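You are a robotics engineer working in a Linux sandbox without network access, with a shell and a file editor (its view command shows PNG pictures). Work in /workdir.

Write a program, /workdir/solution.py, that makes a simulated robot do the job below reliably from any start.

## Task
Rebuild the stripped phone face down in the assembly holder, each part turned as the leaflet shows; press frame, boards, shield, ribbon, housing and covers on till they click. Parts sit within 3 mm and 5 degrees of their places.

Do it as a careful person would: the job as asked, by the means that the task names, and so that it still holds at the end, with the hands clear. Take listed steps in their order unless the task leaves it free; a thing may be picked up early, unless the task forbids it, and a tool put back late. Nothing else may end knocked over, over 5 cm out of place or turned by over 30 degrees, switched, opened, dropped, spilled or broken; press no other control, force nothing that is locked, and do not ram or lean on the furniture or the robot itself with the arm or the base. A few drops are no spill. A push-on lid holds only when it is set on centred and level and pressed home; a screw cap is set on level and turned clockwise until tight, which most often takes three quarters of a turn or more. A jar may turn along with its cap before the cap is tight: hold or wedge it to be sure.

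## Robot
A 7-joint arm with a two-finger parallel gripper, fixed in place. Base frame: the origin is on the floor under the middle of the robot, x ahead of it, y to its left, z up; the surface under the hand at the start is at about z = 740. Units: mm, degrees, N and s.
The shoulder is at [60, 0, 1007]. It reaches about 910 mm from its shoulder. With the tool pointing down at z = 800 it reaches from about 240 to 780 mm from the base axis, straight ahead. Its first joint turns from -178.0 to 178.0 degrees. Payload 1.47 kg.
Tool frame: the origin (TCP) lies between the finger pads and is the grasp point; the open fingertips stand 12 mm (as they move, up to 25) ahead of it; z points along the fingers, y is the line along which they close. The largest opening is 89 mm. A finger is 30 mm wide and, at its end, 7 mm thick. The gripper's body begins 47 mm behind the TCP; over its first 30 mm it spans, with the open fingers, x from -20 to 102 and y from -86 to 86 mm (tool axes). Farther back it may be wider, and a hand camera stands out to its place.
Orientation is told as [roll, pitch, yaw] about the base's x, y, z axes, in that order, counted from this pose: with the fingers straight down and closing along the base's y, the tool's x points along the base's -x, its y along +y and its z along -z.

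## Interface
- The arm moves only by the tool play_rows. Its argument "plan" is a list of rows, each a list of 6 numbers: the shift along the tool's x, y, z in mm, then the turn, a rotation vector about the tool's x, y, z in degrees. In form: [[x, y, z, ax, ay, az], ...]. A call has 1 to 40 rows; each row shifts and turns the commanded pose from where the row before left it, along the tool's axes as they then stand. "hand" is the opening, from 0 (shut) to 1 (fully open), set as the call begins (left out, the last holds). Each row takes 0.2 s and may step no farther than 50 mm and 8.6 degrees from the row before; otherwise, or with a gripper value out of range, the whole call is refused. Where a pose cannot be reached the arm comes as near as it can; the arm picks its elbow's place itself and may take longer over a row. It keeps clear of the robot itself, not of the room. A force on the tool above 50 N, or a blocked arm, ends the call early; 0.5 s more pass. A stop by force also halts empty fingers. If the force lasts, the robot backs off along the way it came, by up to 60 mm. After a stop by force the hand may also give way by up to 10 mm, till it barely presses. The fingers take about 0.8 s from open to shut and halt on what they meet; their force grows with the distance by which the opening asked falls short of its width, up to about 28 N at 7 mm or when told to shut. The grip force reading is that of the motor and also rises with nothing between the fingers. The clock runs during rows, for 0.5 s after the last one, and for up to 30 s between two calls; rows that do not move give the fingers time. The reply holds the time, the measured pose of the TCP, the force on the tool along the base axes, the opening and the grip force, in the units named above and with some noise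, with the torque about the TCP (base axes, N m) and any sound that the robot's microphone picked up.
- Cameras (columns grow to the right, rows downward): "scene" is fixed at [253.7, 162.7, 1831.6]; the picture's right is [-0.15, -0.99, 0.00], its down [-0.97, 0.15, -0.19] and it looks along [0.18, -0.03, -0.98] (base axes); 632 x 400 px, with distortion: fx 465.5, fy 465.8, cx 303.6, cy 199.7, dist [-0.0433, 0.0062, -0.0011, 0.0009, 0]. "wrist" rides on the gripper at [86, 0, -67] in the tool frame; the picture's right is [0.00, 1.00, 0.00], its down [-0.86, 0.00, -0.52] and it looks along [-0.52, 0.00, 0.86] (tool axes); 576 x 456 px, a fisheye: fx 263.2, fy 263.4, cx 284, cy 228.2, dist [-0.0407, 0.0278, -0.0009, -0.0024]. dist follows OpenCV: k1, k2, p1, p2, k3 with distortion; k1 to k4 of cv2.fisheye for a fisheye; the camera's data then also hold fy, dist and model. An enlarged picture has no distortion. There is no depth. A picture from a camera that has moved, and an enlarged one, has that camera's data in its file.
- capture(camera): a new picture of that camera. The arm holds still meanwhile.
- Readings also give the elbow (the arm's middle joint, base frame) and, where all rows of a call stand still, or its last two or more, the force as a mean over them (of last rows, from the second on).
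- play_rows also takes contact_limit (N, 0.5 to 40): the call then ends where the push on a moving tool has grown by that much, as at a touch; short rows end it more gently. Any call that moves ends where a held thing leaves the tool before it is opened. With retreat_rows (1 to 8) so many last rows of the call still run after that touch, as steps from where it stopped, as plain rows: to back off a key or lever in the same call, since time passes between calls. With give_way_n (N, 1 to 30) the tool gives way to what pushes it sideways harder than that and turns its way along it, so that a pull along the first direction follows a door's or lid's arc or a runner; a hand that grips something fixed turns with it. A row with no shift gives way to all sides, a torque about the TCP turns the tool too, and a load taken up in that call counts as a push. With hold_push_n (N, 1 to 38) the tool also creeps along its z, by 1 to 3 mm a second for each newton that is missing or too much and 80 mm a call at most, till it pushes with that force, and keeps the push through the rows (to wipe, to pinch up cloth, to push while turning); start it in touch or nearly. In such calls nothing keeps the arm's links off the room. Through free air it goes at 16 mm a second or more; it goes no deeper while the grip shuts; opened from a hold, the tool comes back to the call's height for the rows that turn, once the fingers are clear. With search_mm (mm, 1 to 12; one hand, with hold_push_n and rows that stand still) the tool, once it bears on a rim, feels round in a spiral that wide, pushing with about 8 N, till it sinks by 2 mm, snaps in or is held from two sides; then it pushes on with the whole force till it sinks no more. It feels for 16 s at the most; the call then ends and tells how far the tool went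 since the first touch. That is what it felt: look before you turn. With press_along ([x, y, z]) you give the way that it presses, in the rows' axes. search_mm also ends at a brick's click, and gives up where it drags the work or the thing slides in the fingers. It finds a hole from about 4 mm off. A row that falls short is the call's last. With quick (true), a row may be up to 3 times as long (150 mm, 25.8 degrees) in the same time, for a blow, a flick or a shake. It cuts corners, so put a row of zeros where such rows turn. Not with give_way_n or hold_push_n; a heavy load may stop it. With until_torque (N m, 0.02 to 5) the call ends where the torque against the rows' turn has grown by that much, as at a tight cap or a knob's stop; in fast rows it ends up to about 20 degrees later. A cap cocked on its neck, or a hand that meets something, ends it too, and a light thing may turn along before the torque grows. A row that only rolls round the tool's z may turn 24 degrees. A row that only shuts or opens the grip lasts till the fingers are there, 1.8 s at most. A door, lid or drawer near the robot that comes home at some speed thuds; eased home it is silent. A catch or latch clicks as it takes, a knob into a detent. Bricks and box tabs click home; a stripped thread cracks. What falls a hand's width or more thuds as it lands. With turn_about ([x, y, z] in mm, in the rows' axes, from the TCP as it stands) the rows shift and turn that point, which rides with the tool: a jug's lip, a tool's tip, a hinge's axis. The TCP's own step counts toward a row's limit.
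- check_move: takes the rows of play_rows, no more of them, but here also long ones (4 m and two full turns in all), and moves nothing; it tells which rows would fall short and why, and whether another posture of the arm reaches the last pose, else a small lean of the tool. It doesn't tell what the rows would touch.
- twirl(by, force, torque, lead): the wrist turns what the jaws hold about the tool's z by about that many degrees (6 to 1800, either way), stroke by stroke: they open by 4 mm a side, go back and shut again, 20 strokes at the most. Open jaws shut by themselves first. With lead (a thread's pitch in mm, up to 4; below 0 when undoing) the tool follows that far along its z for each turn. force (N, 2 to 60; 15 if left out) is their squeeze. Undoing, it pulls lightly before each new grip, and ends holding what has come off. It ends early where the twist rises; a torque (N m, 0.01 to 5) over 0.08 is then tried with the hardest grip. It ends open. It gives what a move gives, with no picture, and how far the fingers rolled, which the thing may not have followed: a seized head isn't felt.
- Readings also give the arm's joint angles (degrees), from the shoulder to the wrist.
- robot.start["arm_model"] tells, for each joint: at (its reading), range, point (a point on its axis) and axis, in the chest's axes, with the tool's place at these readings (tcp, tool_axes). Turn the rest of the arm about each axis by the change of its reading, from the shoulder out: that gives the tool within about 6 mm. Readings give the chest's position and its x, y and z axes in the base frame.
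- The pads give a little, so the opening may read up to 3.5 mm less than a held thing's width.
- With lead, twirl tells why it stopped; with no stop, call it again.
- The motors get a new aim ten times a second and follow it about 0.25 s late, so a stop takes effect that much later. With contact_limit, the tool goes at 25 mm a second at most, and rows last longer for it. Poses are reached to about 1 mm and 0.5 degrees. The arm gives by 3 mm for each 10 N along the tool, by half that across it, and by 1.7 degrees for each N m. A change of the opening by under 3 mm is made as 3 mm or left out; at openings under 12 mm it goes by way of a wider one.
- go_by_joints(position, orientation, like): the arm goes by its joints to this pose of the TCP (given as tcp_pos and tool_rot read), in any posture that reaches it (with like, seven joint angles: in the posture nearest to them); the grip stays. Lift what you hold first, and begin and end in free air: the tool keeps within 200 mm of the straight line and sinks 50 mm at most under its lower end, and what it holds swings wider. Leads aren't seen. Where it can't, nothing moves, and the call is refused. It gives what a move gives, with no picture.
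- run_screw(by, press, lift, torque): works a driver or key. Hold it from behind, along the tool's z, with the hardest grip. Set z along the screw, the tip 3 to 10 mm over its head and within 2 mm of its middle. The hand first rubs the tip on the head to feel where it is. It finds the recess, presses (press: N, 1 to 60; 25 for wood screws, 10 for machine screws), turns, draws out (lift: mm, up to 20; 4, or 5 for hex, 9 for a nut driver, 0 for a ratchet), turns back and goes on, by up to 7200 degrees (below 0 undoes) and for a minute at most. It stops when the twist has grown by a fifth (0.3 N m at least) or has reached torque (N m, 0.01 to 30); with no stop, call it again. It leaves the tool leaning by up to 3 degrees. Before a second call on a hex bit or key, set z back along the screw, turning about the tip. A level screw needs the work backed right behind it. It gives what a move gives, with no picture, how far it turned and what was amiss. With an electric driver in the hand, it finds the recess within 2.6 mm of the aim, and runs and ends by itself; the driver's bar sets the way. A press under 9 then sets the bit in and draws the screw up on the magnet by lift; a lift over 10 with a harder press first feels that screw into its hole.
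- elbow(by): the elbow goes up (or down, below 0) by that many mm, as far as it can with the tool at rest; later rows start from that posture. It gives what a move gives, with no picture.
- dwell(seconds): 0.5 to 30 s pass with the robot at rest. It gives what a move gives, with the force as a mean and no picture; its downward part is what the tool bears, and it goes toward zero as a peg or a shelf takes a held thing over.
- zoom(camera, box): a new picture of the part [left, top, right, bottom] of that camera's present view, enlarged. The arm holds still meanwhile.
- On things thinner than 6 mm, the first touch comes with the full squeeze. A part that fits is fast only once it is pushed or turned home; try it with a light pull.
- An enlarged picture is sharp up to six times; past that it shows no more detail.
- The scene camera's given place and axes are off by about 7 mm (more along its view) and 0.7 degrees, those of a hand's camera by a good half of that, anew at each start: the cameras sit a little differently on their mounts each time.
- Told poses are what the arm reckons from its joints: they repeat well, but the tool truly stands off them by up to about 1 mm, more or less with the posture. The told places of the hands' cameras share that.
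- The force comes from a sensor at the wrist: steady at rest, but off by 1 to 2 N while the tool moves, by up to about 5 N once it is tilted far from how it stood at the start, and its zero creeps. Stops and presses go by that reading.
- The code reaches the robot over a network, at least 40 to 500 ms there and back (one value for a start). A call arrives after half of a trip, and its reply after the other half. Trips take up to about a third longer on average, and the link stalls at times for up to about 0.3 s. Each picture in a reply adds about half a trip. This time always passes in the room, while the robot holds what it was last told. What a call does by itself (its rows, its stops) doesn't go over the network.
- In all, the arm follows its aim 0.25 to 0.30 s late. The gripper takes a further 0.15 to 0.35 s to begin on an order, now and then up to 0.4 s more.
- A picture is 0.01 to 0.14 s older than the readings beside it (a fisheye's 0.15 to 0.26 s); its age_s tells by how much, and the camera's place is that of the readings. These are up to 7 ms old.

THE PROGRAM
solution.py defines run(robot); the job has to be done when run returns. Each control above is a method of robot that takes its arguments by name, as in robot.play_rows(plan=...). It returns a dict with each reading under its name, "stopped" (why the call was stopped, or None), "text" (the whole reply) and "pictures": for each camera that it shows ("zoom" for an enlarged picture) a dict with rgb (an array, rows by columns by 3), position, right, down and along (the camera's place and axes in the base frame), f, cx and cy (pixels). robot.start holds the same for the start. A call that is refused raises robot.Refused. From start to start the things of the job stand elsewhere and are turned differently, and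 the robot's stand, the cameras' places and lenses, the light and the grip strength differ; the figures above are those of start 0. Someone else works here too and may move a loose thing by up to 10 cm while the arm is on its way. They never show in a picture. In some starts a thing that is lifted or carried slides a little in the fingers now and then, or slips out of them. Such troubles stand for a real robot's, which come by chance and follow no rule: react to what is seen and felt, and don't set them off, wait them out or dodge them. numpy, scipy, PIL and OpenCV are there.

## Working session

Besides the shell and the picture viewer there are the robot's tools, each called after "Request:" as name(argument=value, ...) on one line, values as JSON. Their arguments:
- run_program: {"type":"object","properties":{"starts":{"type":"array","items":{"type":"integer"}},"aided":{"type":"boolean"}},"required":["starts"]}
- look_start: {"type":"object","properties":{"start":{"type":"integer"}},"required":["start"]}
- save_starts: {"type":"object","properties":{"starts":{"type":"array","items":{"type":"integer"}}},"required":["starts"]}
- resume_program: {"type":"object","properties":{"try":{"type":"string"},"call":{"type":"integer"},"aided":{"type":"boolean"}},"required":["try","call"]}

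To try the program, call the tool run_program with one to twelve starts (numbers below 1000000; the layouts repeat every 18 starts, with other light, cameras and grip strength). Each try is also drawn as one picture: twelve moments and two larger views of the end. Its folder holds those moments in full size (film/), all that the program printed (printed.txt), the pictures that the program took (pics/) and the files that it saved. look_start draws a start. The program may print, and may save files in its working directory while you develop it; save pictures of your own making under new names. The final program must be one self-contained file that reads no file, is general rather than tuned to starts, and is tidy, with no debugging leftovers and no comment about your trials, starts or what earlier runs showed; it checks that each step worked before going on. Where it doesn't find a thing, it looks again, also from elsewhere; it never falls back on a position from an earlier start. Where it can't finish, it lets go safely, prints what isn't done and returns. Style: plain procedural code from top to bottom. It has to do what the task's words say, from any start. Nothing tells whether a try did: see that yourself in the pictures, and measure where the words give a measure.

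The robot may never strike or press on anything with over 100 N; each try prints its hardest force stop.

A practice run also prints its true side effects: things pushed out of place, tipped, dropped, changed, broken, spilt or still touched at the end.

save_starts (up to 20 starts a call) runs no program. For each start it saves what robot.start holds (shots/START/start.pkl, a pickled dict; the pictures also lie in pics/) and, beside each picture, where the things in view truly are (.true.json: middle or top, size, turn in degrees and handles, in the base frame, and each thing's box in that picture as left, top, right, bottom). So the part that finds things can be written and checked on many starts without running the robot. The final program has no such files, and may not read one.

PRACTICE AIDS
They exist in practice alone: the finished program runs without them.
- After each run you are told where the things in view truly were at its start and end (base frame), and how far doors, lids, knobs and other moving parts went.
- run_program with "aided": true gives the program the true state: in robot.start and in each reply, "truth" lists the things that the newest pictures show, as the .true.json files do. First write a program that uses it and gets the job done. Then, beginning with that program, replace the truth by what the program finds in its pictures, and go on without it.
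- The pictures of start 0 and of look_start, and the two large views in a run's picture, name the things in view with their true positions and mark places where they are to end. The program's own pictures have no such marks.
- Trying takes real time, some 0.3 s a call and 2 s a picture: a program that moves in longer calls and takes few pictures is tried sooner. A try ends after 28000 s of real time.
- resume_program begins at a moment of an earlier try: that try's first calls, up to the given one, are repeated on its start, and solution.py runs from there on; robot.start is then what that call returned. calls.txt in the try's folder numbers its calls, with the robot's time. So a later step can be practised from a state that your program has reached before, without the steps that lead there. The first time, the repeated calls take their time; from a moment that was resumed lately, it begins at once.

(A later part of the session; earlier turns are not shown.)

Request:
run_program(starts=[52,53,54,55,56,57,58,59,60,61,62,63])

```text
start 52: the program ran to its end; ended at 1586 s after 635 calls; force stops 0; side effects: none; picture: runs/041_start52/film.png
truly, at the start (base frame, mm): copper backed screen middle [451.0, 295.0, 754.0], turned -121.0 degrees; large camera module middle [557.0, 183.0, 756.0], turned -92.0 degrees; gold camera module middle [556.0, 139.0, 756.0], turned -92.0 degrees; red ear speaker middle [514.0, 140.0, 755.0], turned -92.0 degrees; black loudspeaker middle [431.0, 187.0, 756.0], turned -92.0 degrees; yellow headphone jack middle [472.0, 141.0, 756.0], turned -92.0 degrees; white pouch battery middle [436.0, -117.0, 755.0], turned -90.0 degrees; pocketed middle frame middle [503.0, 381.0, 756.0], turned -121.0 degrees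; large teal circuit board middle [577.0, -99.0, 754.0], turned -90.0 degrees; small teal port board middle [527.0, -99.0, 755.0], turned -90.0 degrees; silver shield can middle [430.0, 143.0, 754.0], turned -92.0 degrees; orange ribbon link middle [555.0, -143.0, 753.0], turned -90.0 degrees; black inner housing middle [462.0, -244.0, 752.0], turned -123.0 degrees; steel blue back plate middle [408.0, -328.0, 754.0], turned -123.0 degrees; twin lens cover middle [385.0, 166.0, 755.0], turned -92.0 degrees; small parts rest middle [473.0, 163.0, 746.0], turned -92.0 degrees
truly, at the end (base frame, mm): copper backed screen middle [497.0, 25.0, 759.0], turned -90.0 degrees; pocketed middle frame middle [497.0, 25.0, 763.0], turned -90.0 degrees; black inner housing middle [497.0, 25.0, 767.0], turned -90.0 degrees; steel blue back plate middle [497.0, 25.0, 770.0], turned -89.0 degrees; twin lens cover middle [546.0, 48.0, 771.0], turned -90.0 degrees; small parts rest middle [473.0, 163.0, 746.0], turned -92.0 degrees; phone rebuild leaflet middle [772.0, 109.0, 873.0], turned -80.0 degrees; circuit rest middle [497.0, -119.0, 746.0], turned -90.0 degrees; wide parts rest middle [477.0, 338.0, 746.0], turned -121.0 degrees; wide parts rest middle [435.0, -286.0, 746.0], turned -123.0 degrees
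The phone is rebuilt.

start 53: the program ran to its end; ended at 1221 s after 536 calls; force stops 0; side effects: none; picture: runs/041_start53/film.png
truly, at the start (base frame, mm): copper backed screen middle [387.0, 275.0, 754.0], turned -113.0 degrees; large camera module middle [485.0, 150.0, 756.0], turned -93.0 degrees; gold camera module middle [483.0, 107.0, 756.0], turned -93.0 degrees; blue selfie camera middle [315.0, -62.0, 743.0], turned -157.0 degrees; red ear speaker middle [441.0, 109.0, 755.0], turned -93.0 degrees; round vibration motor middle [401.0, 155.0, 755.0], turned -93.0 degrees; black loudspeaker middle [359.0, 158.0, 756.0], turned -93.0 degrees; yellow headphone jack middle [399.0, 111.0, 756.0], turned -93.0 degrees; white pouch battery middle [324.0, -151.0, 755.0], turned -95.0 degrees; pocketed middle frame middle [426.0, 367.0, 756.0], turned -113.0 degrees; large teal circuit board middle [466.0, -146.0, 754.0], turned -95.0 degrees; small teal port board middle [416.0, -142.0, 755.0], turned -95.0 degrees; silver shield can middle [357.0, 114.0, 754.0], turned -93.0 degrees; orange ribbon link middle [440.0, -188.0, 753.0], turned -95.0 degrees; black inner housing middle [389.0, -294.0, 752.0], turned -89.0 degrees; steel blue back plate middle [390.0, -394.0, 754.0], turned -89.0 degrees
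truly, at the end (base frame, mm): copper backed screen middle [447.0, -25.0, 759.0], turned -90.0 degrees; pocketed middle frame middle [447.0, -25.0, 763.0], turned -90.0 degrees; black inner housing middle [447.0, -25.0, 767.0], turned -90.0 degrees; steel blue back plate middle [447.0, -25.0, 770.0], turned -90.0 degrees; twin lens cover middle [496.0, -2.0, 771.0], turned -91.0 degrees; phone rebuild leaflet middle [706.0, 51.0, 873.0], turned -91.0 degrees; small parts rest middle [400.0, 133.0, 746.0], turned -93.0 degrees; circuit rest middle [385.0, -157.0, 747.0], turned -95.0 degrees; wide parts rest middle [406.0, 321.0, 746.0], turned -113.0 degrees; wide parts rest middle [390.0, -344.0, 746.0], turned -89.0 degrees
The phone is rebuilt.

start 54: the program ran to its end; ended at 1293 s after 551 calls; force stops 0; side effects: none; picture: runs/041_start54/film.png
truly, at the start (base frame, mm): copper backed screen middle [428.0, 358.0, 754.0], turned -92.0 degrees; large camera module middle [623.0, 205.0, 756.0], turned -105.0 degrees; gold camera module middle [611.0, 162.0, 756.0], turned -105.0 degrees; red ear speaker middle [571.0, 173.0, 755.0], turned -105.0 degrees; black loudspeaker middle [502.0, 238.0, 756.0], turned -105.0 degrees; yellow headphone jack middle [530.0, 184.0, 756.0], turned -105.0 degrees; white pouch battery middle [360.0, -98.0, 755.0], turned -71.0 degrees; pocketed middle frame middle [431.0, 458.0, 756.0], turned -92.0 degrees; large teal circuit board middle [487.0, -35.0, 754.0], turned -71.0 degrees; small teal port board middle [440.0, -51.0, 755.0], turned -71.0 degrees; silver shield can middle [490.0, 195.0, 754.0], turned -105.0 degrees; orange ribbon link middle [481.0, -84.0, 753.0], turned -71.0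 degrees; black inner housing middle [516.0, -210.0, 752.0], turned -89.0 degrees; steel blue back plate middle [517.0, -310.0, 754.0], turned -89.0 degrees; twin lens cover middle [451.0, 229.0, 755.0], turned -105.0 degrees; wide parts rest middle [429.0, 408.0, 746.0], turned -92.0 degrees
truly, at the end (base frame, mm): copper backed screen middle [497.0, 76.0, 759.0], turned -90.0 degrees; pocketed middle frame middle [497.0, 76.0, 763.0], turned -90.0 degrees; black inner housing middle [497.0, 76.0, 767.0], turned -90.0 degrees; steel blue back plate middle [497.0, 76.0, 770.0], turned -90.0 degrees; twin lens cover middle [547.0, 98.0, 771.0], turned -90.0 degrees; small parts rest middle [536.0, 206.0, 746.0], turned -105.0 degrees; phone rebuild leaflet middle [798.0, 48.0, 873.0], turned -88.0 degrees; circuit rest middle [418.0, -78.0, 746.0], turned -71.0 degrees; wide parts rest middle [429.0, 408.0, 746.0], turned -92.0 degrees; wide parts rest middle [517.0, -260.0, 746.0], turned -89.0 degrees
The phone is rebuilt.

start 55: the program ran to its end; ended at 1592 s after 680 calls; force stops 0; side effects: none; picture: runs/041_start55/film.png
truly, at the start (base frame, mm): copper backed screen middle [530.0, 261.0, 754.0], turned -94.0 degrees; large camera module middle [437.0, 166.0, 756.0], turned -76.0 degrees; gold camera module middle [447.0, 124.0, 756.0], turned -76.0 degrees; blue selfie camera middle [376.0, -27.0, 753.0], turned -85.0 degrees; red ear speaker middle [406.0, 114.0, 755.0], turned -76.0 degrees; round vibration motor middle [355.0, 147.0, 755.0], turned -76.0 degrees; black loudspeaker middle [314.0, 137.0, 756.0], turned -76.0 degrees; yellow headphone jack middle [365.0, 104.0, 756.0], turned -76.0 degrees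; white pouch battery middle [379.0, -163.0, 755.0], turned -77.0 degrees; pocketed middle frame middle [537.0, 361.0, 756.0], turned -94.0 degrees; large teal circuit board middle [513.0, -114.0, 754.0], turned -77.0 degrees; small teal port board middle [464.0, -125.0, 755.0], turned -77.0 degrees; silver shield can middle [325.0, 94.0, 754.0], turned -76.0 degrees; orange ribbon link middle [501.0, -162.0, 753.0], turned -77.0 degrees; black inner housing middle [467.0, -274.0, 752.0], turned -96.0 degrees; steel blue back plate middle [457.0, -373.0, 754.0], turned -96.0 degrees
truly, at the end (base frame, mm): copper backed screen middle [447.0, -25.0, 759.0], turned -90.0 degrees; pocketed middle frame middle [447.0, -25.0, 763.0], turned -90.0 degrees; black inner housing middle [447.0, -25.0, 767.0], turned -90.0 degrees; steel blue back plate middle [447.0, -25.0, 770.0], turned -90.0 degrees; twin lens cover middle [497.0, -3.0, 771.0], turned -90.0 degrees; phone rebuild leaflet middle [706.0, -47.0, 873.0], turned -95.0 degrees; circuit rest middle [439.0, -149.0, 746.0], turned -77.0 degrees; small parts rest middle [360.0, 125.0, 746.0], turned -76.0 degrees; wide parts rest middle [533.0, 311.0, 746.0], turned -94.0 degrees; wide parts rest middle [462.0, -323.0, 746.0], turned -96.0 degrees
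The phone is rebuilt.

start 56: the program ran to its end; ended at 1158 s after 486 calls; force stops 0; side effects: none; picture: runs/041_start56/film.png
truly, at the start (base frame, mm): copper backed screen middle [439.0, 365.0, 754.0], turned -109.0 degrees; large camera module middle [462.0, 228.0, 756.0], turned -94.0 degrees; gold camera module middle [460.0, 184.0, 756.0], turned -94.0 degrees; red ear speaker middle [418.0, 187.0, 755.0], turned -94.0 degrees; round vibration motor middle [379.0, 234.0, 755.0], turned -94.0 degrees; black loudspeaker middle [337.0, 237.0, 756.0], turned -94.0 degrees; yellow headphone jack middle [376.0, 190.0, 756.0], turned -94.0 degrees; white pouch battery middle [362.0, -93.0, 755.0], turned -86.0 degrees; pocketed middle frame middle [470.0, 460.0, 756.0], turned -109.0 degrees; large teal circuit board middle [502.0, -66.0, 754.0], turned -86.0 degrees; small teal port board middle [452.0, -69.0, 755.0], turned -86.0 degrees; silver shield can middle [334.0, 193.0, 754.0], turned -94.0 degrees; orange ribbon link middle [482.0, -112.0, 753.0], turned -86.0 degrees; black inner housing middle [392.0, -209.0, 752.0], turned -82.0 degrees; steel blue back plate middle [406.0, -308.0, 754.0], turned -82.0 degrees; twin lens cover middle [289.0, 218.0, 755.0], turned -94.0 degrees
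truly, at the end (base frame, mm): copper backed screen middle [447.0, 75.0, 759.0], turned -90.0 degrees; large camera module middle [505.0, 97.0, 764.0], turned -90.0 degrees; gold camera module middle [488.0, 97.0, 764.0], turned -90.0 degrees; blue selfie camera middle [508.0, 77.0, 764.0], turned 0.0 degrees; red ear speaker middle [508.0, 57.0, 764.0], turned -90.0 degrees; round vibration motor middle [398.0, 99.0, 764.0], turned -97.0 degrees; black loudspeaker middle [385.0, 95.0, 764.0], turned -90.0 degrees; yellow headphone jack middle [386.0, 81.0, 764.0], turned -90.0 degrees; white pouch battery middle [437.0, 75.0, 764.0], turned -90.0 degrees; pocketed middle frame middle [447.0, 75.0, 763.0], turned -90.0 degrees; large teal circuit board middle [487.0, 66.0, 765.0], turned -90.0 degrees; small teal port board middle [389.0, 60.0, 765.0], turned -90.0 degrees; silver shield can middle [480.0, 81.0, 767.0], turned -98.0 degrees; orange ribbon link middle [482.0, -112.0, 753.0], turned -86.0 degrees; black inner housing middle [392.0, -209.0, 752.0], turned -82.0 degrees; steel blue back plate middle [406.0, -308.0, 754.0], turned -82.0 degrees
Stopped, as the shield couldn't be seated. Not fitted: shield, ribbon, housing, back plate, lens cover.

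start 57: the program ran to its end; ended at 1335 s after 604 calls; force stops 0; side effects: none; picture: runs/041_start57/film.png
truly, at the start (base frame, mm): copper backed screen middle [218.0, 535.0, 754.0], turned -36.0 degrees; large camera module middle [319.0, 507.0, 756.0], turned -43.0 degrees; gold camera module middle [351.0, 477.0, 756.0], turned -43.0 degrees; blue selfie camera middle [198.0, 563.0, 757.0], turned -96.0 degrees; red ear speaker middle [322.0, 446.0, 755.0], turned -43.0 degrees; round vibration motor middle [262.0, 446.0, 755.0], turned -43.0 degrees; black loudspeaker middle [233.0, 415.0, 756.0], turned -43.0 degrees; yellow headphone jack middle [294.0, 416.0, 756.0], turned -43.0 degrees; white pouch battery middle [441.0, 218.0, 755.0], turned -41.0 degrees; pocketed middle frame middle [137.0, 594.0, 756.0], turned -36.0 degrees; large teal circuit board middle [520.0, 336.0, 754.0], turned -41.0 degrees; small teal port board middle [487.0, 299.0, 755.0], turned -41.0 degrees; silver shield can middle [265.0, 385.0, 754.0], turned -43.0 degrees; orange ribbon link middle [539.0, 291.0, 753.0], turned -41.0 degrees; black inner housing middle [544.0, 154.0, 752.0], turned -34.0 degrees; steel blue back plate middle [627.0, 98.0, 754.0], turned -34.0 degrees
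truly, at the end (base frame, mm): copper backed screen middle [404.0, 369.0, 759.0], turned -45.0 degrees; pocketed middle frame middle [404.0, 369.0, 763.0], turned -45.0 degrees; black inner housing middle [404.0, 369.0, 767.0], turned -45.0 degrees; steel blue back plate middle [404.0, 369.0, 770.0], turned -45.0 degrees; twin lens cover middle [424.0, 420.0, 771.0], turned -44.0 degrees; small parts rest middle [278.0, 431.0, 746.0], turned -43.0 degrees; circuit rest middle [481.0, 264.0, 746.0], turned -41.0 degrees; phone rebuild leaflet middle [662.0, 466.0, 873.0], turned -39.0 degrees; wide parts rest middle [177.0, 565.0, 746.0], turned -36.0 degrees; wide parts rest middle [585.0, 126.0, 746.0], turned -34.0 degrees
The phone is rebuilt.

start 58: the program ran to its end; ended at 1296 s after 555 calls; force stops 0; side effects: none; picture: runs/041_start58/film.png
truly, at the start (base frame, mm): copper backed screen middle [323.0, 609.0, 754.0], turned -29.0 degrees; large camera module middle [353.0, 487.0, 756.0], turned -31.0 degrees; gold camera module middle [390.0, 464.0, 756.0], turned -31.0 degrees; red ear speaker middle [369.0, 428.0, 755.0], turned -31.0 degrees; black loudspeaker middle [287.0, 379.0, 756.0], turned -31.0 degrees; yellow headphone jack middle [347.0, 392.0, 756.0], turned -31.0 degrees; white pouch battery middle [471.0, 199.0, 755.0], turned -47.0 degrees; pocketed middle frame middle [236.0, 657.0, 756.0], turned -29.0 degrees; large teal circuit board middle [562.0, 308.0, 754.0], turned -47.0 degrees; small teal port board middle [526.0, 274.0, 755.0], turned -47.0 degrees; silver shield can middle [325.0, 356.0, 754.0], turned -31.0 degrees; orange ribbon link middle [576.0, 261.0, 753.0], turned -47.0 degrees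; black inner housing middle [661.0, 158.0, 752.0], turned -70.0 degrees; steel blue back plate middle [694.0, 64.0, 754.0], turned -70.0 degrees; twin lens cover middle [282.0, 328.0, 755.0], turned -31.0 degrees; yellow port brush middle [-48.0, 610.0, 770.0], turned -45.0 degrees
truly, at the end (base frame, mm): copper backed screen middle [440.0, 333.0, 759.0], turned -45.0 degrees; pocketed middle frame middle [440.0, 334.0, 763.0], turned -45.0 degrees; black inner housing middle [440.0, 334.0, 767.0], turned -45.0 degrees; steel blue back plate middle [440.0, 334.0, 770.0], turned -45.0 degrees; twin lens cover middle [459.0, 385.0, 771.0], turned -44.0 degrees; phone rebuild leaflet middle [635.0, 494.0, 873.0], turned -39.0 degrees; small parts rest middle [328.0, 403.0, 746.0], turned -31.0 degrees; circuit rest middle [516.0, 240.0, 746.0], turned -47.0 degrees; wide parts rest middle [280.0, 633.0, 746.0], turned -29.0 degrees; wide parts rest middle [678.0, 111.0, 746.0], turned -70.0 degrees
The phone is rebuilt.

start 59: the program ran to its end; ended at 1313 s after 558 calls; force stops 0; side effects: none; picture: runs/041_start59/film.png
truly, at the start (base frame, mm): copper backed screen middle [275.0, 466.0, 754.0], turned -48.0 degrees; large camera module middle [402.0, 461.0, 756.0], turned -46.0 degrees; gold camera module middle [433.0, 430.0, 756.0], turned -46.0 degrees; blue selfie camera middle [477.0, 434.0, 743.0], turned 2.0 degrees; red ear speaker middle [403.0, 400.0, 755.0], turned -46.0 degrees; round vibration motor middle [342.0, 403.0, 755.0], turned -46.0 degrees; black loudspeaker middle [312.0, 373.0, 756.0], turned -46.0 degrees; yellow headphone jack middle [373.0, 371.0, 756.0], turned -46.0 degrees; white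 pouch battery middle [570.0, 178.0, 755.0], turned -36.0 degrees; pocketed middle frame middle [208.0, 540.0, 756.0], turned -48.0 degrees; large teal circuit board middle [639.0, 302.0, 754.0], turned -36.0 degrees; small teal port board middle [609.0, 262.0, 755.0], turned -36.0 degrees; silver shield can middle [342.0, 342.0, 754.0], turned -46.0 degrees; orange ribbon link middle [661.0, 259.0, 753.0], turned -36.0 degrees; black inner housing middle [720.0, 166.0, 752.0], turned -36.0 degrees; steel blue back plate middle [801.0, 108.0, 754.0], turned -36.0 degrees
truly, at the end (base frame, mm): copper backed screen middle [510.0, 334.0, 759.0], turned -45.0 degrees; pocketed middle frame middle [510.0, 334.0, 763.0], turned -45.0 degrees; black inner housing middle [510.0, 334.0, 767.0], turned -45.0 degrees; steel blue back plate middle [510.0, 334.0, 770.0], turned -45.0 degrees; twin lens cover middle [530.0, 385.0, 771.0], turned -45.0 degrees; phone rebuild leaflet middle [624.0, 567.0, 873.0], turned -48.0 degrees; circuit rest middle [606.0, 227.0, 746.0], turned -36.0 degrees; small parts rest middle [357.0, 387.0, 746.0], turned -46.0 degrees; wide parts rest middle [241.0, 503.0, 746.0], turned -48.0 degrees; wide parts rest middle [761.0, 137.0, 746.0], turned -36.0 degrees
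The phone is rebuilt.

start 60: the program ran to its end; ended at 1281 s after 586 calls; force stops 0; side effects: none; picture: runs/041_start60/film.png
truly, at the start (base frame, mm): copper backed screen middle [268.0, 609.0, 754.0], turned -46.0 degrees; large camera module middle [334.0, 512.0, 756.0], turned -56.0 degrees; gold camera module middle [358.0, 476.0, 756.0], turned -56.0 degrees; blue selfie camera middle [175.0, 469.0, 743.0], turned 46.0 degrees; red ear speaker middle [323.0, 452.0, 755.0], turned -56.0 degrees; round vibration motor middle [264.0, 466.0, 755.0], turned -56.0 degrees; black loudspeaker middle [229.0, 443.0, 756.0], turned -56.0 degrees; yellow headphone jack middle [288.0, 429.0, 756.0], turned -56.0 degrees; white pouch battery middle [501.0, 243.0, 755.0], turned -27.0 degrees; pocketed middle frame middle [198.0, 681.0, 756.0], turned -46.0 degrees; large teal circuit board middle [548.0, 377.0, 754.0], turned -27.0 degrees; small teal port board middle [526.0, 332.0, 755.0], turned -27.0 degrees; silver shield can middle [253.0, 406.0, 754.0], turned -56.0 degrees; orange ribbon link middle [578.0, 337.0, 753.0], turned -27.0 degrees; black inner housing middle [645.0, 228.0, 752.0], turned -49.0 degrees; steel blue back plate middle [711.0, 153.0, 754.0], turned -49.0 degrees
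truly, at the end (base frame, mm): copper backed screen middle [440.0, 404.0, 759.0], turned -45.0 degrees; pocketed middle frame middle [440.0, 404.0, 763.0], turned -45.0 degrees; black inner housing middle [440.0, 404.0, 767.0], turned -45.0 degrees; steel blue back plate middle [440.0, 404.0, 770.0], turned -45.0 degrees; twin lens cover middle [459.0, 455.0, 771.0], turned -45.0 degrees; phone rebuild leaflet middle [585.0, 613.0, 873.0], turned -40.0 degrees; circuit rest middle [528.0, 297.0, 746.0], turned -27.0 degrees; small parts rest middle [276.0, 448.0, 746.0], turned -56.0 degrees; wide parts rest middle [233.0, 645.0, 746.0], turned -46.0 degrees; wide parts rest middle [678.0, 190.0, 746.0], turned -49.0 degrees
The phone is rebuilt.

start 61: the program ran to its end; ended at 1398 s after 564 calls; force stops 0; side effects: none; picture: runs/041_start61/film.png
truly, at the start (base frame, mm): copper backed screen middle [470.0, 291.0, 754.0], turned -100.0 degrees; large camera module middle [544.0, 186.0, 756.0], turned -83.0 degrees; gold camera module middle [550.0, 143.0, 756.0], turned -83.0 degrees; blue selfie camera middle [459.0, 270.0, 757.0], turned 84.0 degrees; red ear speaker middle [508.0, 138.0, 755.0], turned -83.0 degrees; black loudspeaker middle [419.0, 172.0, 756.0], turned -83.0 degrees; yellow headphone jack middle [466.0, 133.0, 756.0], turned -83.0 degrees; white pouch battery middle [361.0, -65.0, 755.0], turned -114.0 degrees; pocketed middle frame middle [488.0, 389.0, 756.0], turned -100.0 degrees; large teal circuit board middle [497.0, -106.0, 754.0], turned -114.0 degrees; small teal port board middle [452.0, -86.0, 755.0], turned -114.0 degrees; silver shield can middle [424.0, 128.0, 754.0], turned -83.0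 degrees; orange ribbon link middle [459.0, -137.0, 753.0], turned -114.0 degrees; black inner housing middle [450.0, -250.0, 752.0], turned -74.0 degrees; steel blue back plate middle [477.0, -347.0, 754.0], turned -74.0 degrees; twin lens cover middle [376.0, 144.0, 755.0], turned -83.0 degrees
truly, at the end (base frame, mm): copper backed screen middle [497.0, 25.0, 759.0], turned -90.0 degrees; pocketed middle frame middle [497.0, 25.0, 763.0], turned -90.0 degrees; black inner housing middle [497.0, 25.0, 767.0], turned -90.0 degrees; steel blue back plate middle [497.0, 25.0, 770.0], turned -89.0 degrees; twin lens cover middle [546.0, 48.0, 771.0], turned -90.0 degrees; small parts rest middle [464.0, 155.0, 746.0], turned -83.0 degrees; phone rebuild leaflet middle [789.0, 54.0, 873.0], turned -101.0 degrees; circuit rest middle [417.0, -90.0, 746.0], turned -114.0 degrees; wide parts rest middle [479.0, 340.0, 746.0], turned -100.0 degrees; wide parts rest middle [464.0, -299.0, 746.0], turned -74.0 degrees
The phone is rebuilt.

start 62: the program ran to its end; ended at 1279 s after 555 calls; force stops 0; side effects: none; picture: runs/041_start62/film.png
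truly, at the start (base frame, mm): copper backed screen middle [554.0, 304.0, 754.0], turned -90.0 degrees; large camera module middle [430.0, 205.0, 756.0], turned -63.0 degrees; gold camera module middle [450.0, 165.0, 756.0], turned -63.0 degrees; red ear speaker middle [412.0, 147.0, 755.0], turned -63.0 degrees; round vibration motor middle [355.0, 167.0, 755.0], turned -63.0 degrees; black loudspeaker middle [318.0, 148.0, 756.0], turned -63.0 degrees; yellow headphone jack middle [375.0, 128.0, 756.0], turned -63.0 degrees; white pouch battery middle [348.0, -114.0, 755.0], turned -85.0 degrees; pocketed middle frame middle [554.0, 404.0, 756.0], turned -90.0 degrees; large teal circuit board middle [487.0, -84.0, 754.0], turned -85.0 degrees; small teal port board middle [437.0, -88.0, 755.0], turned -85.0 degrees; silver shield can middle [337.0, 109.0, 754.0], turned -63.0 degrees; orange ribbon link middle [469.0, -130.0, 753.0], turned -85.0 degrees; black inner housing middle [484.0, -261.0, 752.0], turned -105.0 degrees; steel blue back plate middle [458.0, -357.0, 754.0], turned -105.0 degrees; twin lens cover middle [286.0, 108.0, 755.0], turned -63.0 degrees
truly, at the end (base frame, mm): copper backed screen middle [447.0, 25.0, 759.0], turned -90.0 degrees; pocketed middle frame middle [447.0, 25.0, 763.0], turned -90.0 degrees; black inner housing middle [447.0, 25.0, 767.0], turned -90.0 degrees; steel blue back plate middle [447.0, 25.0, 770.0], turned -90.0 degrees; twin lens cover middle [497.0, 47.0, 771.0], turned -90.0 degrees; phone rebuild leaflet middle [714.0, -35.0, 873.0], turned -82.0 degrees; small parts rest middle [365.0, 147.0, 746.0], turned -63.0 degrees; circuit rest middle [409.0, -109.0, 746.0], turned -85.0 degrees; wide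 parts rest middle [554.0, 354.0, 746.0], turned -90.0 degrees; wide parts rest middle [471.0, -309.0, 746.0], turned -105.0 degrees
The phone is rebuilt.

start 63: the program ran to its end; ended at 1489 s after 643 calls; force stops 0; side effects: none; picture: runs/041_start63/film.png
truly, at the start (base frame, mm): copper backed screen middle [115.0, 602.0, 754.0], turned -67.0 degrees; large camera module middle [229.0, 572.0, 756.0], turned -44.0 degrees; gold camera module middle [260.0, 541.0, 756.0], turned -44.0 degrees; red ear speaker middle [231.0, 511.0, 755.0], turned -44.0 degrees; round vibration motor middle [171.0, 511.0, 755.0], turned -44.0 degrees; black loudspeaker middle [141.0, 481.0, 756.0], turned -44.0 degrees; yellow headphone jack middle [202.0, 481.0, 756.0], turned -44.0 degrees; white pouch battery middle [369.0, 258.0, 755.0], turned -48.0 degrees; pocketed middle frame middle [76.0, 694.0, 756.0], turned -67.0 degrees; large teal circuit board middle [462.0, 366.0, 754.0], turned -48.0 degrees; small teal port board middle [424.0, 332.0, 755.0], turned -48.0 degrees; silver shield can middle [173.0, 450.0, 754.0], turned -44.0 degrees; orange ribbon link middle [475.0, 318.0, 753.0], turned -48.0 degrees; black inner housing middle [570.0, 284.0, 752.0], turned -41.0 degrees; steel blue back plate middle [646.0, 218.0, 754.0], turned -41.0 degrees; twin lens cover middle [125.0, 433.0, 755.0], turned -44.0 degrees
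truly, at the end (base frame, mm): copper backed screen middle [334.0, 439.0, 759.0], turned -45.0 degrees; pocketed middle frame middle [334.0, 439.0, 763.0], turned -45.0 degrees; black inner housing middle [334.0, 439.0, 767.0], turned -45.0 degrees; steel blue back plate middle [334.0, 439.0, 770.0], turned -45.0 degrees; twin lens cover middle [353.0, 490.0, 771.0], turned -45.0 degrees; small parts rest middle [186.0, 496.0, 747.0], turned -44.0 degrees; phone rebuild leaflet middle [519.0, 680.0, 873.0], turned -51.0 degrees; circuit rest middle [414.0, 299.0, 747.0], turned -48.0 degrees; wide parts rest middle [95.0, 648.0, 746.0], turned -67.0 degrees; wide parts rest middle [608.0, 251.0, 746.0], turned -41.0 degrees
The phone is rebuilt.
```

```bash
cd /workdir; N=14 python3 work/sm.py 041
```

```text
== 041_start52 17 parts  633  1580 
  50   107 guesses selfie camera [(0.17, 498.0, 88.0, -134), (0.14, 520.0, -93.0, -89), (0.12, 572.0, 14.0, -89), (0.1, 520.0, -110.0, 
  54   120 guesses selfie camera [(0.18, 498.0, 94.0, -162), (0.09, 411.0, 25.0, -95), (0.09, 411.0, 46.0, -174)]
  76   147 guesses selfie camera [(0.13, 519.0, -93.0, -86), (0.13, 520.0, -109.0, -99), (0.1, 586.0, -81.0, -99), (0.1, 571.0, 38.0, -
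  76   147 side? 0 0.95 (486.24 -68.10 752.00 | -166.27 | 0.0 0.0)
  82   173 face 0.03 (483.74 -72.17 748.14 | -175.82 | 0.0 0.0) #3
  84   181 face 0.73 (483.74 -72.17 748.14 | 4.18 | 0.0 0.0) #4
  87   193 PINCH -1.13 2.23
  89   198 NOPICK None
  92   203 side? 0 0.79 (484.37 -73.32 752.00 | -171.86 | 0.0 0.0)
  94   206 side? None 0.63 (484.92 -68.56 749.00 | -162.25 | 0.0 0.0)
  98   213 side? None 0.59 (484.05 -72.49 749.00 | -175.88 | 0.0 0.0)
 102   224 side? 0 0.38 (390.51 167.63 752.00 | -114.14 | 0.0 0.0)
 106   236 side? 0 0.37 (556.62 185.80 752.00 | 142.30 | 0.0 0.0)
 110   247 side? 0 0.37 (422.73 38.78 752.00 | -166.27 | 0.0 0.0)
== 041_start53 17 parts  534  1216 
== 041_start54 17 parts  549  1287 
 249   592 SHORT 0.83 6.06
 344   778 placed headphone jack 1 (0.09 1.34 1.64 | 8.66 | 10.5 20.1) 0 
 344   778 prod 5.78 2.41 [np.float64(-1.0143739110922751), np.float64(-0.8143739110922752), np.float64(-0.8143739110922752), np.float6
 346   790 prod down (0.07 0.17 -0.19 | 0.12 | -0.1 -0.1) False
 347   793 prod end (0.02 0.15 0.35 | 0.12 | -0.1 -0.2) False [1.0, 0.9, 0.7]
 352   803 placed headphone jack 2 (0.30 0.39 0.12 | -0.32 | -0.1 -2.4) 0 
== 041_start55 17 parts  678  1587 
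  34    82 stray selfie camera (376.43 -27.52 755.04 | -85.11 | 0.1 -0.1) (2.15 -71.00 5.78 | 4.96 | -0.0 -0.2) True
  34    82 drag? 7.00 7.00 (2.15 -71.00 5.79 | -180.00 | 0.1 0.1) (2.15 -87.00 5.11 | 4.96 | -0.1 -0.1)
  36    91 touched 1.39
  42   107 stray selfie camera (362.09 -27.01 754.75 | -85.29 | 0.0 0.0) (1.66 -85.34 5.51 | 4.77 | -0.1 -0.1) True
  44   113 SHORT 0.63 5.10
  53   130 aside selfie camera (491.55 70.51 745.00 | -90.07 | 0.0 0.0) (491.83 70.71 744.95 | -90.17 | 0.1 -0.0)
  59   142 stray selfie camera (492.25 70.90 744.96 | -90.15 | 0.1 0.0) (-96.38 44.70 -4.63 | -0.08 | -0.0 -0.1) False
  93   235 TEXT ['stopped in row 4: the held thing left the tool; the commanded pose is now the measured one']
  94   238 LOST frame (541.74 331.57 807.73 | -93.50 | -0.1 -0.1) 53.60
 105   270 SLID frame (0.03 0.07 -0.71 | 0.14 | -0.5 0.4)
 130   331 placed frame 3 (0.07 -0.45 0.19 | -0.11 | -0.0 0.0) 0 
 236   570 SLID large camera (0.03 0.04 -1.22 | 0.17 | 0.2 -0.3)
 323   730 placed vibration motor 1 (-0.65 0.15 1.01 | -0.96 | 4.3 22.4) 0 
 323   730 prod 4.83 2.38 [np.float64(-2.2790332451718998), np.float64(-2.0790332451718996), np.float64(-2.0790332451718996), np.float6
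== 041_start56 12 parts  484  1152 
 259   619 SLID selfie camera (0.02 0.10 -0.62 | -0.03 | 0.1 0.1)
 405   931 PINCH 1.08 1.46
 407   935 NOPICK None
 412   946 drag? 0.00 0.00 (-2.11 38.81 18.62 | 165.00 | 0.0 -0.1) (-6.25 23.36 19.44 | -3.66 | 0.0 0.1)
 414   958 touched -0.93
 423   986 PINCH 0.98 2.48
 425   991 NOPICK None
 433  1010 PINCH 0.48 1.71
 435  1015 NOPICK None
 443  1037 PINCH 1.31 1.60
 445  1042 NOPICK None
 453  1063 PINCH 0.21 1.43
 455  1067 NOPICK None
 463  1090 PINCH -0.84 1.68
== 041_start57 17 parts  602  1329 
  60   103 guesses large camera [(0.78, 321.0, 508.0, -45), (0.38, 224.0, 374.0, 32), (0.37, 212.0, 361.0, 32), (0.21, 353.0, 478.0, -4
  60   103 guesses gold camera [(0.88, 353.0, 478.0, -43), (0.2, 269.0, 446.0, -9), (0.19, 223.0, 374.0, -17), (0.17, 321.0, 509.0, -26
  60   103 guesses selfie camera [(0.36, 199.0, 565.0, -4), (0.18, 454.0, 319.0, -113), (0.13, 479.0, 298.0, -46), (0.12, 492.0, 287.0,
  64   125 stray selfie camera (198.99 564.37 759.90 | -5.69 | 0.0 -0.1) (-282.89 -8.12 10.24 | 39.27 | -0.1 -0.0) True
  73   147 aside selfie camera (308.83 274.02 745.00 | -44.96 | 0.0 0.0) (309.03 274.62 744.93 | -44.98 | -0.0 -0.0)
  79   159 stray selfie camera (309.07 274.54 745.17 | -44.90 | 0.0 0.0) (-0.20 -135.47 -4.06 | 0.06 | -0.1 0.0) False
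 409   874 guesses battery [(0.7, 439.0, 219.0, -43), (0.23, 540.0, 149.0, -34), (0.17, 408.0, 361.0, -127)]
== 041_start58 17 parts  553  1290 
  39    94 stray selfie camera (323.88 621.86 759.82 | -6.12 | -5.2 0.3) (-284.73 121.24 10.56 | 38.90 | -5.1 0.3) True
  50   122 aside selfie camera (343.21 238.61 745.00 | -45.02 | 0.0 0.0) (343.59 238.77 745.25 | -45.04 | -0.0 -0.2)
  56   135 stray selfie camera (343.19 238.61 745.24 | -44.71 | 0.0 -0.0) (-0.02 -136.00 -4.71 | 0.31 | 0.1 0.1) False
 334   764 placed loudspeaker 1 (0.00 -0.96 -0.77 | -0.00 | -0.2 0.1) 0 
== 041_start59 17 parts  556  1306 
 102   293 SLID large board (-0.14 -0.01 -2.52 | -0.20 | -0.3 -0.9)
 244   598 aside selfie camera (413.32 238.00 745.00 | -45.16 | 0.0 0.0) (413.43 238.39 745.24 | -45.10 | 0.0 0.0)
 275   656 placed selfie camera 2 (-0.32 -0.44 -0.76 | 0.46 | 0.1 0.0) 0 
 354   809 placed headphone jack 1 (-2.02 2.71 1.82 | 4.21 | 0.0 -0.1) 0 
 354   809 coax [-0.59 -3.93] (3.00 4.00 0.00 | -0.00 | 0.0 0.0) 0.25
 356   816 touched -0.32
 362   830 placed headphone jack 2 (-0.10 -0.15 0.00 | -0.25 | -0.1 0.0) 0 
== 041_start60 17 parts  584  1275 
  60   110 guesses large camera [(0.77, 336.0, 514.0, 32), (0.35, 196.0, 394.0, -39), (0.33, 211.0, 404.0, 19), (0.15, 146.0, 666.0, -3
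== 041_start61 17 parts  562  1390 
  50    99 guesses selfie camera [(0.44, 460.0, 267.0, -3), (0.21, 499.0, 86.0, -123), (0.16, 446.0, -80.0, -112), (0.15, 441.0, -95.0,
  54   113 stray selfie camera (459.36 268.71 760.79 | -95.64 | 0.1 -0.1) (-244.78 -37.98 10.60 | -5.63 | 0.0 -0.1) True
  64   138 aside selfie camera (569.30 -76.09 745.00 | -90.01 | 0.0 0.0) (569.82 -76.34 745.99 | -89.65 | 0.2 0.2)
  70   152 stray selfie camera (569.44 -76.54 745.58 | -89.98 | -0.0 -0.0) (100.45 72.13 -4.46 | 0.03 | -0.1 -0.0) False
 280   678 SHORT 0.69 5.62
 455  1046 placed ribbon 1 (0.08 0.15 1.87 | 0.15 | 0.1 -3.6) -1 
== 041_start62 17 parts  553  1267 
  34    88 stray selfie camera (521.28 287.31 758.59 | -115.60 | -0.0 0.0) (-263.30 74.21 9.52 | -25.67 | -0.1 0.1) True
  43   110 aside selfie camera (495.26 119.98 745.00 | -89.94 | 0.0 0.0) (495.32 120.24 744.26 | -90.04 | 0.2 0.2)
  49   123 stray selfie camera (495.06 120.02 743.65 | -89.99 | 0.1 -0.0) (-96.04 47.80 -5.51 | -0.05 | 0.0 0.0) False
 231   545 SLID ear speaker (0.03 0.00 0.88 | 0.03 | 0.1 0.7)
 248   574 placed ear speaker 1 (-1.10 -0.12 1.01 | 0.29 | -0.2 7.9) 0 
 248   574 prod 8.11 1.73 [np.float64(-2.0205650295199122), np.float64(-1.8205650295199123), np.float64(-1.931200455841122), np.float64
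 250   585 prod down (-0.01 -0.37 -0.16 | 0.02 | -0.1 0.1) False
 251   587 prod end (0.24 0.37 -0.22 | 0.02 | -0.1 0.1) False [-0.6, 0.5, -1.1]
 256   598 placed ear speaker 2 (0.42 -0.01 0.04 | 0.43 | -0.0 -0.0) 0 
 263   620 PINCH -1.07 2.52
 356   794 placed headphone jack 1 (-0.09 0.44 0.02 | 0.12 | -0.3 -2.5) 0 
 423   945 SLID ribbon (-0.01 0.01 -0.74 | -0.08 | -0.5 0.2)
 495  1136 SLID back plate (-0.02 -0.05 -3.16 | 0.06 | 0.1 -0.9)
== 041_start63 17 parts  641  1483 
  60   112 guesses gold camera [(0.88, 263.0, 541.0, -43), (0.18, 242.0, 503.0, -34), (0.16, 230.0, 571.0, 15), (0.16, 120.0, 424.0, -1
 251   576 placed ear speaker 1 (-1.51 0.34 1.05 | 0.68 | -0.4 7.4) 0 
 251   576 prod 8.13 2.08 [np.float64(-2.350564921585897), np.float64(-1.9240323974439664), np.float64(-2.1505649215858966), np.float64
 253   588 prod down (-0.10 -0.01 -0.63 | -0.24 | -0.1 0.1) False
 254   591 prod end (-0.19 0.11 -0.25 | -0.24 | -0.1 0.1) False [0.3, -0.2, -0.4]
 259   602 placed ear speaker 2 (0.38 0.32 0.02 | 0.41 | -0.2 -0.0) 0 
 482  1126 TEXT ['stopped in row 18: the held thing left the tool; the commanded pose is now the measured one']
 483  1132 LOST back plate (338.42 438.14 808.27 | -45.00 | 0.0 -0.2) 53.60
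 489  1150 guesses back plate [(0.27, 373.0, 423.0, -46), (0.17, 336.0, 386.0, -146), (0.15, 336.0, 435.0, -40)]
 522  1198 guesses back plate [(0.45, 363.0, 433.0, -49), (0.39, 572.0, 285.0, -41), (0.37, 377.0, 280.0, -48), (0.37, 150.0, 476.0, 13
 544  1273 TEXT ["out of reach, approached as far as the arm can: row 2 (row 2: the arm would meet the robot's body; short by 0.0 mm an
 549  1276 TEXT ["out of reach, approached as far as the arm can: row 1 (row 1: the arm would meet the robot's body; short by 0.0 mm an
 554  1278 TEXT ["out of reach, approached as far as the arm can: row 1 (row 1: the arm would meet the robot's body; short by 0.0 mm an
 559  1281 TEXT ["out of reach, approached as far as the arm can: row 1 (row 1: the arm would meet the robot's body; short by 0.0 mm an
```

```bash
cd /workdir; awk '$1>=385 && $1<=440' runs/041_start56/log.txt | grep -v " spot " | cut -c1-150
```

```text
 385   891 held shield 0.75 0.49 (6.18 -2.83 -19.05 | 0.37 | -0.6 0.3) #55
 386   891 base frame 0.75 0.75 (-0.04 0.23 -0.01 | 0.08 | -0.0 -0.0)
 395   908 settle 8 [-0.01 -0.17  0.1  -0.16]
 396   910 down True (-0.17 0.31 5.86 | 0.16 | -0.5 0.3) [-0.2, -0.8, 1.4]
 402   922 sight shield 0.55 0.96 (486.86 76.55 767.61 | -92.72 | -0.7 -4.1) #56
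 402   922 grip (0.00 7.17 1.66 | 0.00 | 12.0 0.0) True 23.33
 405   931 PINCH 1.08 1.46
 406   933 gripped 7.30 0.00 [-0.3, -1.1, 1.3]
 407   935 NOPICK None
 412   946 sight shield 0.63 0.97 (486.62 77.74 767.39 | -93.71 | -0.7 -4.1) #57
 412   946 drag? 0.00 0.00 (-2.11 38.81 18.62 | 165.00 | 0.0 -0.1) (-6.25 23.36 19.44 | -3.66 | 0.0 0.1)
 414   958 touched -0.93
 415   963 dragged -2.43 [0.0, -0.9, 1.1]
 420   975 sight shield 0.70 1.00 (485.70 77.80 768.85 | -94.34 | 1.3 -3.4) #58
 420   975 grip (3.00 -0.00 -2.48 | 90.00 | 0.0 0.0) True 13.50
 423   986 PINCH 0.98 2.48
 424   989 gripped 3.30 0.20 [-0.1, -1.1, 1.1]
 425   991 NOPICK None
 430  1002 sight shield 0.67 1.00 (484.96 79.43 767.87 | -96.35 | 1.9 -3.9) #59
 430  1002 grip (0.00 7.17 1.40 | 0.00 | 12.0 0.0) True 53.71
 433  1010 PINCH 0.48 1.71
 434  1013 gripped 7.70 0.00 [-0.1, -0.8, 1.2]
 435  1015 NOPICK None
 440  1026 sight shield 0.71 1.00 (484.01 79.39 768.07 | -93.54 | 2.1 -3.7) #60
 440  1026 grip (-12.17 0.00 1.52 | 90.00 | 12.0 0.0) True 42.59
```

```bash
cd /workdir; awk '$1>=478 && $1<=600' runs/041_start63/log.txt | grep -v -E " (spot|settle|base) " | cut -c1-190 | head -50
```

```text
 479  1124 gripped 66.00 27.70 [-0.2, 0.2, 0.3]
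 480  1124 held back plate 0.92 0.92 (0.18 -0.05 -12.39 | 0.33 | 0.4 0.3) #70
 482  1126 TEXT ['stopped in row 18: the held thing left the tool; the commanded pose is now the measured one']
 483  1132 LOST back plate (338.42 438.14 808.27 | -45.00 | 0.0 -0.2) 53.60
 487  1141 sight back plate 0.21 0.35 (337.47 443.01 766.22 | -45.11 | 0.0 0.5) #71
 489  1150 guesses back plate [(0.27, 373.0, 423.0, -46), (0.17, 336.0, 386.0, -146), (0.15, 336.0, 435.0, -40)]
 493  1159 sight back plate 0.41 0.36 (377.72 428.45 754.17 | -49.37 | 0.7 -0.1) #72
 522  1198 guesses back plate [(0.45, 363.0, 433.0, -49), (0.39, 572.0, 285.0, -41), (0.37, 377.0, 280.0, -48), (0.37, 150.0, 476.0, 133)]
 526  1215 sight back plate 0.40 0.30 (372.84 433.76 766.32 | -48.70 | -1.5 4.3) #73
 530  1231 sight back plate 0.23 0.33 (566.58 280.63 744.57 | -40.51 | -0.3 -0.3) #74
 534  1247 sight back plate 0.16 0.38 (389.60 262.46 744.61 | -47.86 | -0.0 0.1) #75
 538  1262 sight back plate 0.20 0.38 (150.80 471.10 745.73 | 136.29 | -1.1 0.2) #76
 544  1273 TEXT ["out of reach, approached as far as the arm can: row 2 (row 2: the arm would meet the robot's body; short by 0.0 mm and 6.0 degrees)"]
 549  1276 TEXT ["out of reach, approached as far as the arm can: row 1 (row 1: the arm would meet the robot's body; short by 0.0 mm and 6.0 degrees)"]
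 554  1278 TEXT ["out of reach, approached as far as the arm can: row 1 (row 1: the arm would meet the robot's body; short by 0.0 mm and 6.0 degrees)"]
 559  1281 TEXT ["out of reach, approached as far as the arm can: row 1 (row 1: the arm would meet the robot's body; short by 0.0 mm and 6.0 degrees)"]
 563  1283 guesses back plate [(0.54, 406.0, 432.0, -50), (0.34, 433.0, 335.0, -47), (0.32, 48.0, 641.0, 22), (0.31, 484.0, 329.0, 39)]
 567  1299 sight back plate 0.47 0.93 (368.24 428.60 773.45 | -49.47 | 0.3 -5.0) #77
 567  1299 grip (0.00 -11.00 -3.09 | 0.00 | 0.0 0.0) True 15.98
 570  1317 gripped 66.00 28.00 [-0.2, 0.1, -0.2]
 571  1317 held back plate 0.94 0.94 (0.06 11.17 -16.77 | -0.15 | 0.2 -0.0) #78
 574  1322 held back plate 0.97 0.97 (-0.00 11.19 -16.52 | -0.23 | 0.0 -0.1) #79
 579  1330 down False (0.28 -0.21 5.82 | -0.05 | -0.1 0.0) [0.0, 0.1, -0.4]
 585  1342 sight back plate 0.71 0.84 (334.17 438.74 772.17 | -44.73 | -0.1 -0.1) #80
 585  1342 inspect 0.84 (0.08 -0.29 1.65 | 0.22 | -0.0 0.0) 0.83 (0.02 -0.29 1.76 | 0.26 | 0.0 0.1)
 585  1342 placed back plate 2 (0.02 -0.29 1.76 | 0.26 | 0.0 0.1) -1 
 588  1354 press 14 None (0.03 0.16 1.05 | 0.36 | 0.3 0.3) [-0.3, 0.3, 14.4]
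 589  1357 press 17 None (0.20 0.42 0.85 | 0.36 | 0.4 0.4) [-0.8, 0.6, 17.7]
 590  1359 press 21 snap (0.19 0.42 -0.45 | 0.36 | 0.4 0.4) [-2.6, -0.6, 23.3]
 595  1371 sight back plate 0.71 0.79 (334.46 438.20 770.62 | -44.67 | -0.1 -0.2) #81
 595  1371 inspect 0.79 (0.54 -0.32 0.13 | 0.27 | -0.1 -0.1) 0.84 (0.38 -0.37 0.44 | 0.31 | 0.0 -0.0)
 595  1371 placed back plate 3 (0.38 -0.37 0.44 | 0.31 | 0.0 -0.0) 0 
 595  1371 SNAP back plate
 599  1392 sight lens cover 0.64 0.99 (125.94 431.76 756.26 | -43.88 | 0.2 0.4) #82
 599  1392 grip (0.00 0.00 -6.50 | 0.00 | 0.0 0.0) True 4.81
```

```bash
cd /workdir; awk '$1>=372 && $1<=396' runs/041_start56/log.txt | cut -c1-150; cat work/sv.py; python3 work/sv.py 041_start56 s=420 53 54 55 56
```

```text
 373   866 spot shield 0.59 (334.84 193.58 755.90 | -94.00 | 0.0 0.0)
 375   870 spot shield 0.37 (335.13 192.89 755.90 | -93.63 | 0.0 0.0)
 375   870 sight shield 0.59 0.96 (334.65 193.10 755.29 | -94.00 | -0.2 0.2) #53
 375   870 grip (0.00 2.00 -6.50 | 0.00 | 0.0 0.0) True 5.56
 380   884 settle 3 [-0.05 -0.24 -0.01 -0.2 ]
 381   886 gripped 19.10 27.70 [-0.4, -0.9, 1.0]
 382   886 held shield 0.70 0.77 (6.16 -2.83 -19.14 | 0.22 | -0.9 0.6) #54
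 385   891 held shield 0.75 0.49 (6.18 -2.83 -19.05 | 0.37 | -0.6 0.3) #55
 386   891 base frame 0.75 0.75 (-0.04 0.23 -0.01 | 0.08 | -0.0 -0.0)
 395   908 settle 8 [-0.01 -0.17  0.1  -0.16]
 396   910 down True (-0.17 0.31 5.86 | 0.16 | -0.5 0.3) [-0.2, -0.8, 1.4]
"""usage: sv.py RUN n1 n2 ... : overlays of logged views"""
import sys;sys.path.insert(0,'/workdir/work')
from dbg import *
run=sys.argv[1];ims=[];size=420
for a in sys.argv[2:]:
    if a.startswith('s='): size=int(a[2:]);continue
    raw=a.endswith('r');a=a.rstrip('r')
    d=pickle.load(open(glob.glob(f'/workdir/runs/{run}/v{int(a):03d}.pkl')[0],'rb'));job=SimpleNamespace(mount=d['mount'])
    for v in d['views']:
        ims.append(label(overlay(job,SimpleNamespace(**v),BY[d['thing']].outlines,None if raw else d['frame'],size,crop=False),f"#{a} {d['what']} {d['thing']}"))
sheet(ims,min(len(ims),max(1,1300//size)))
```

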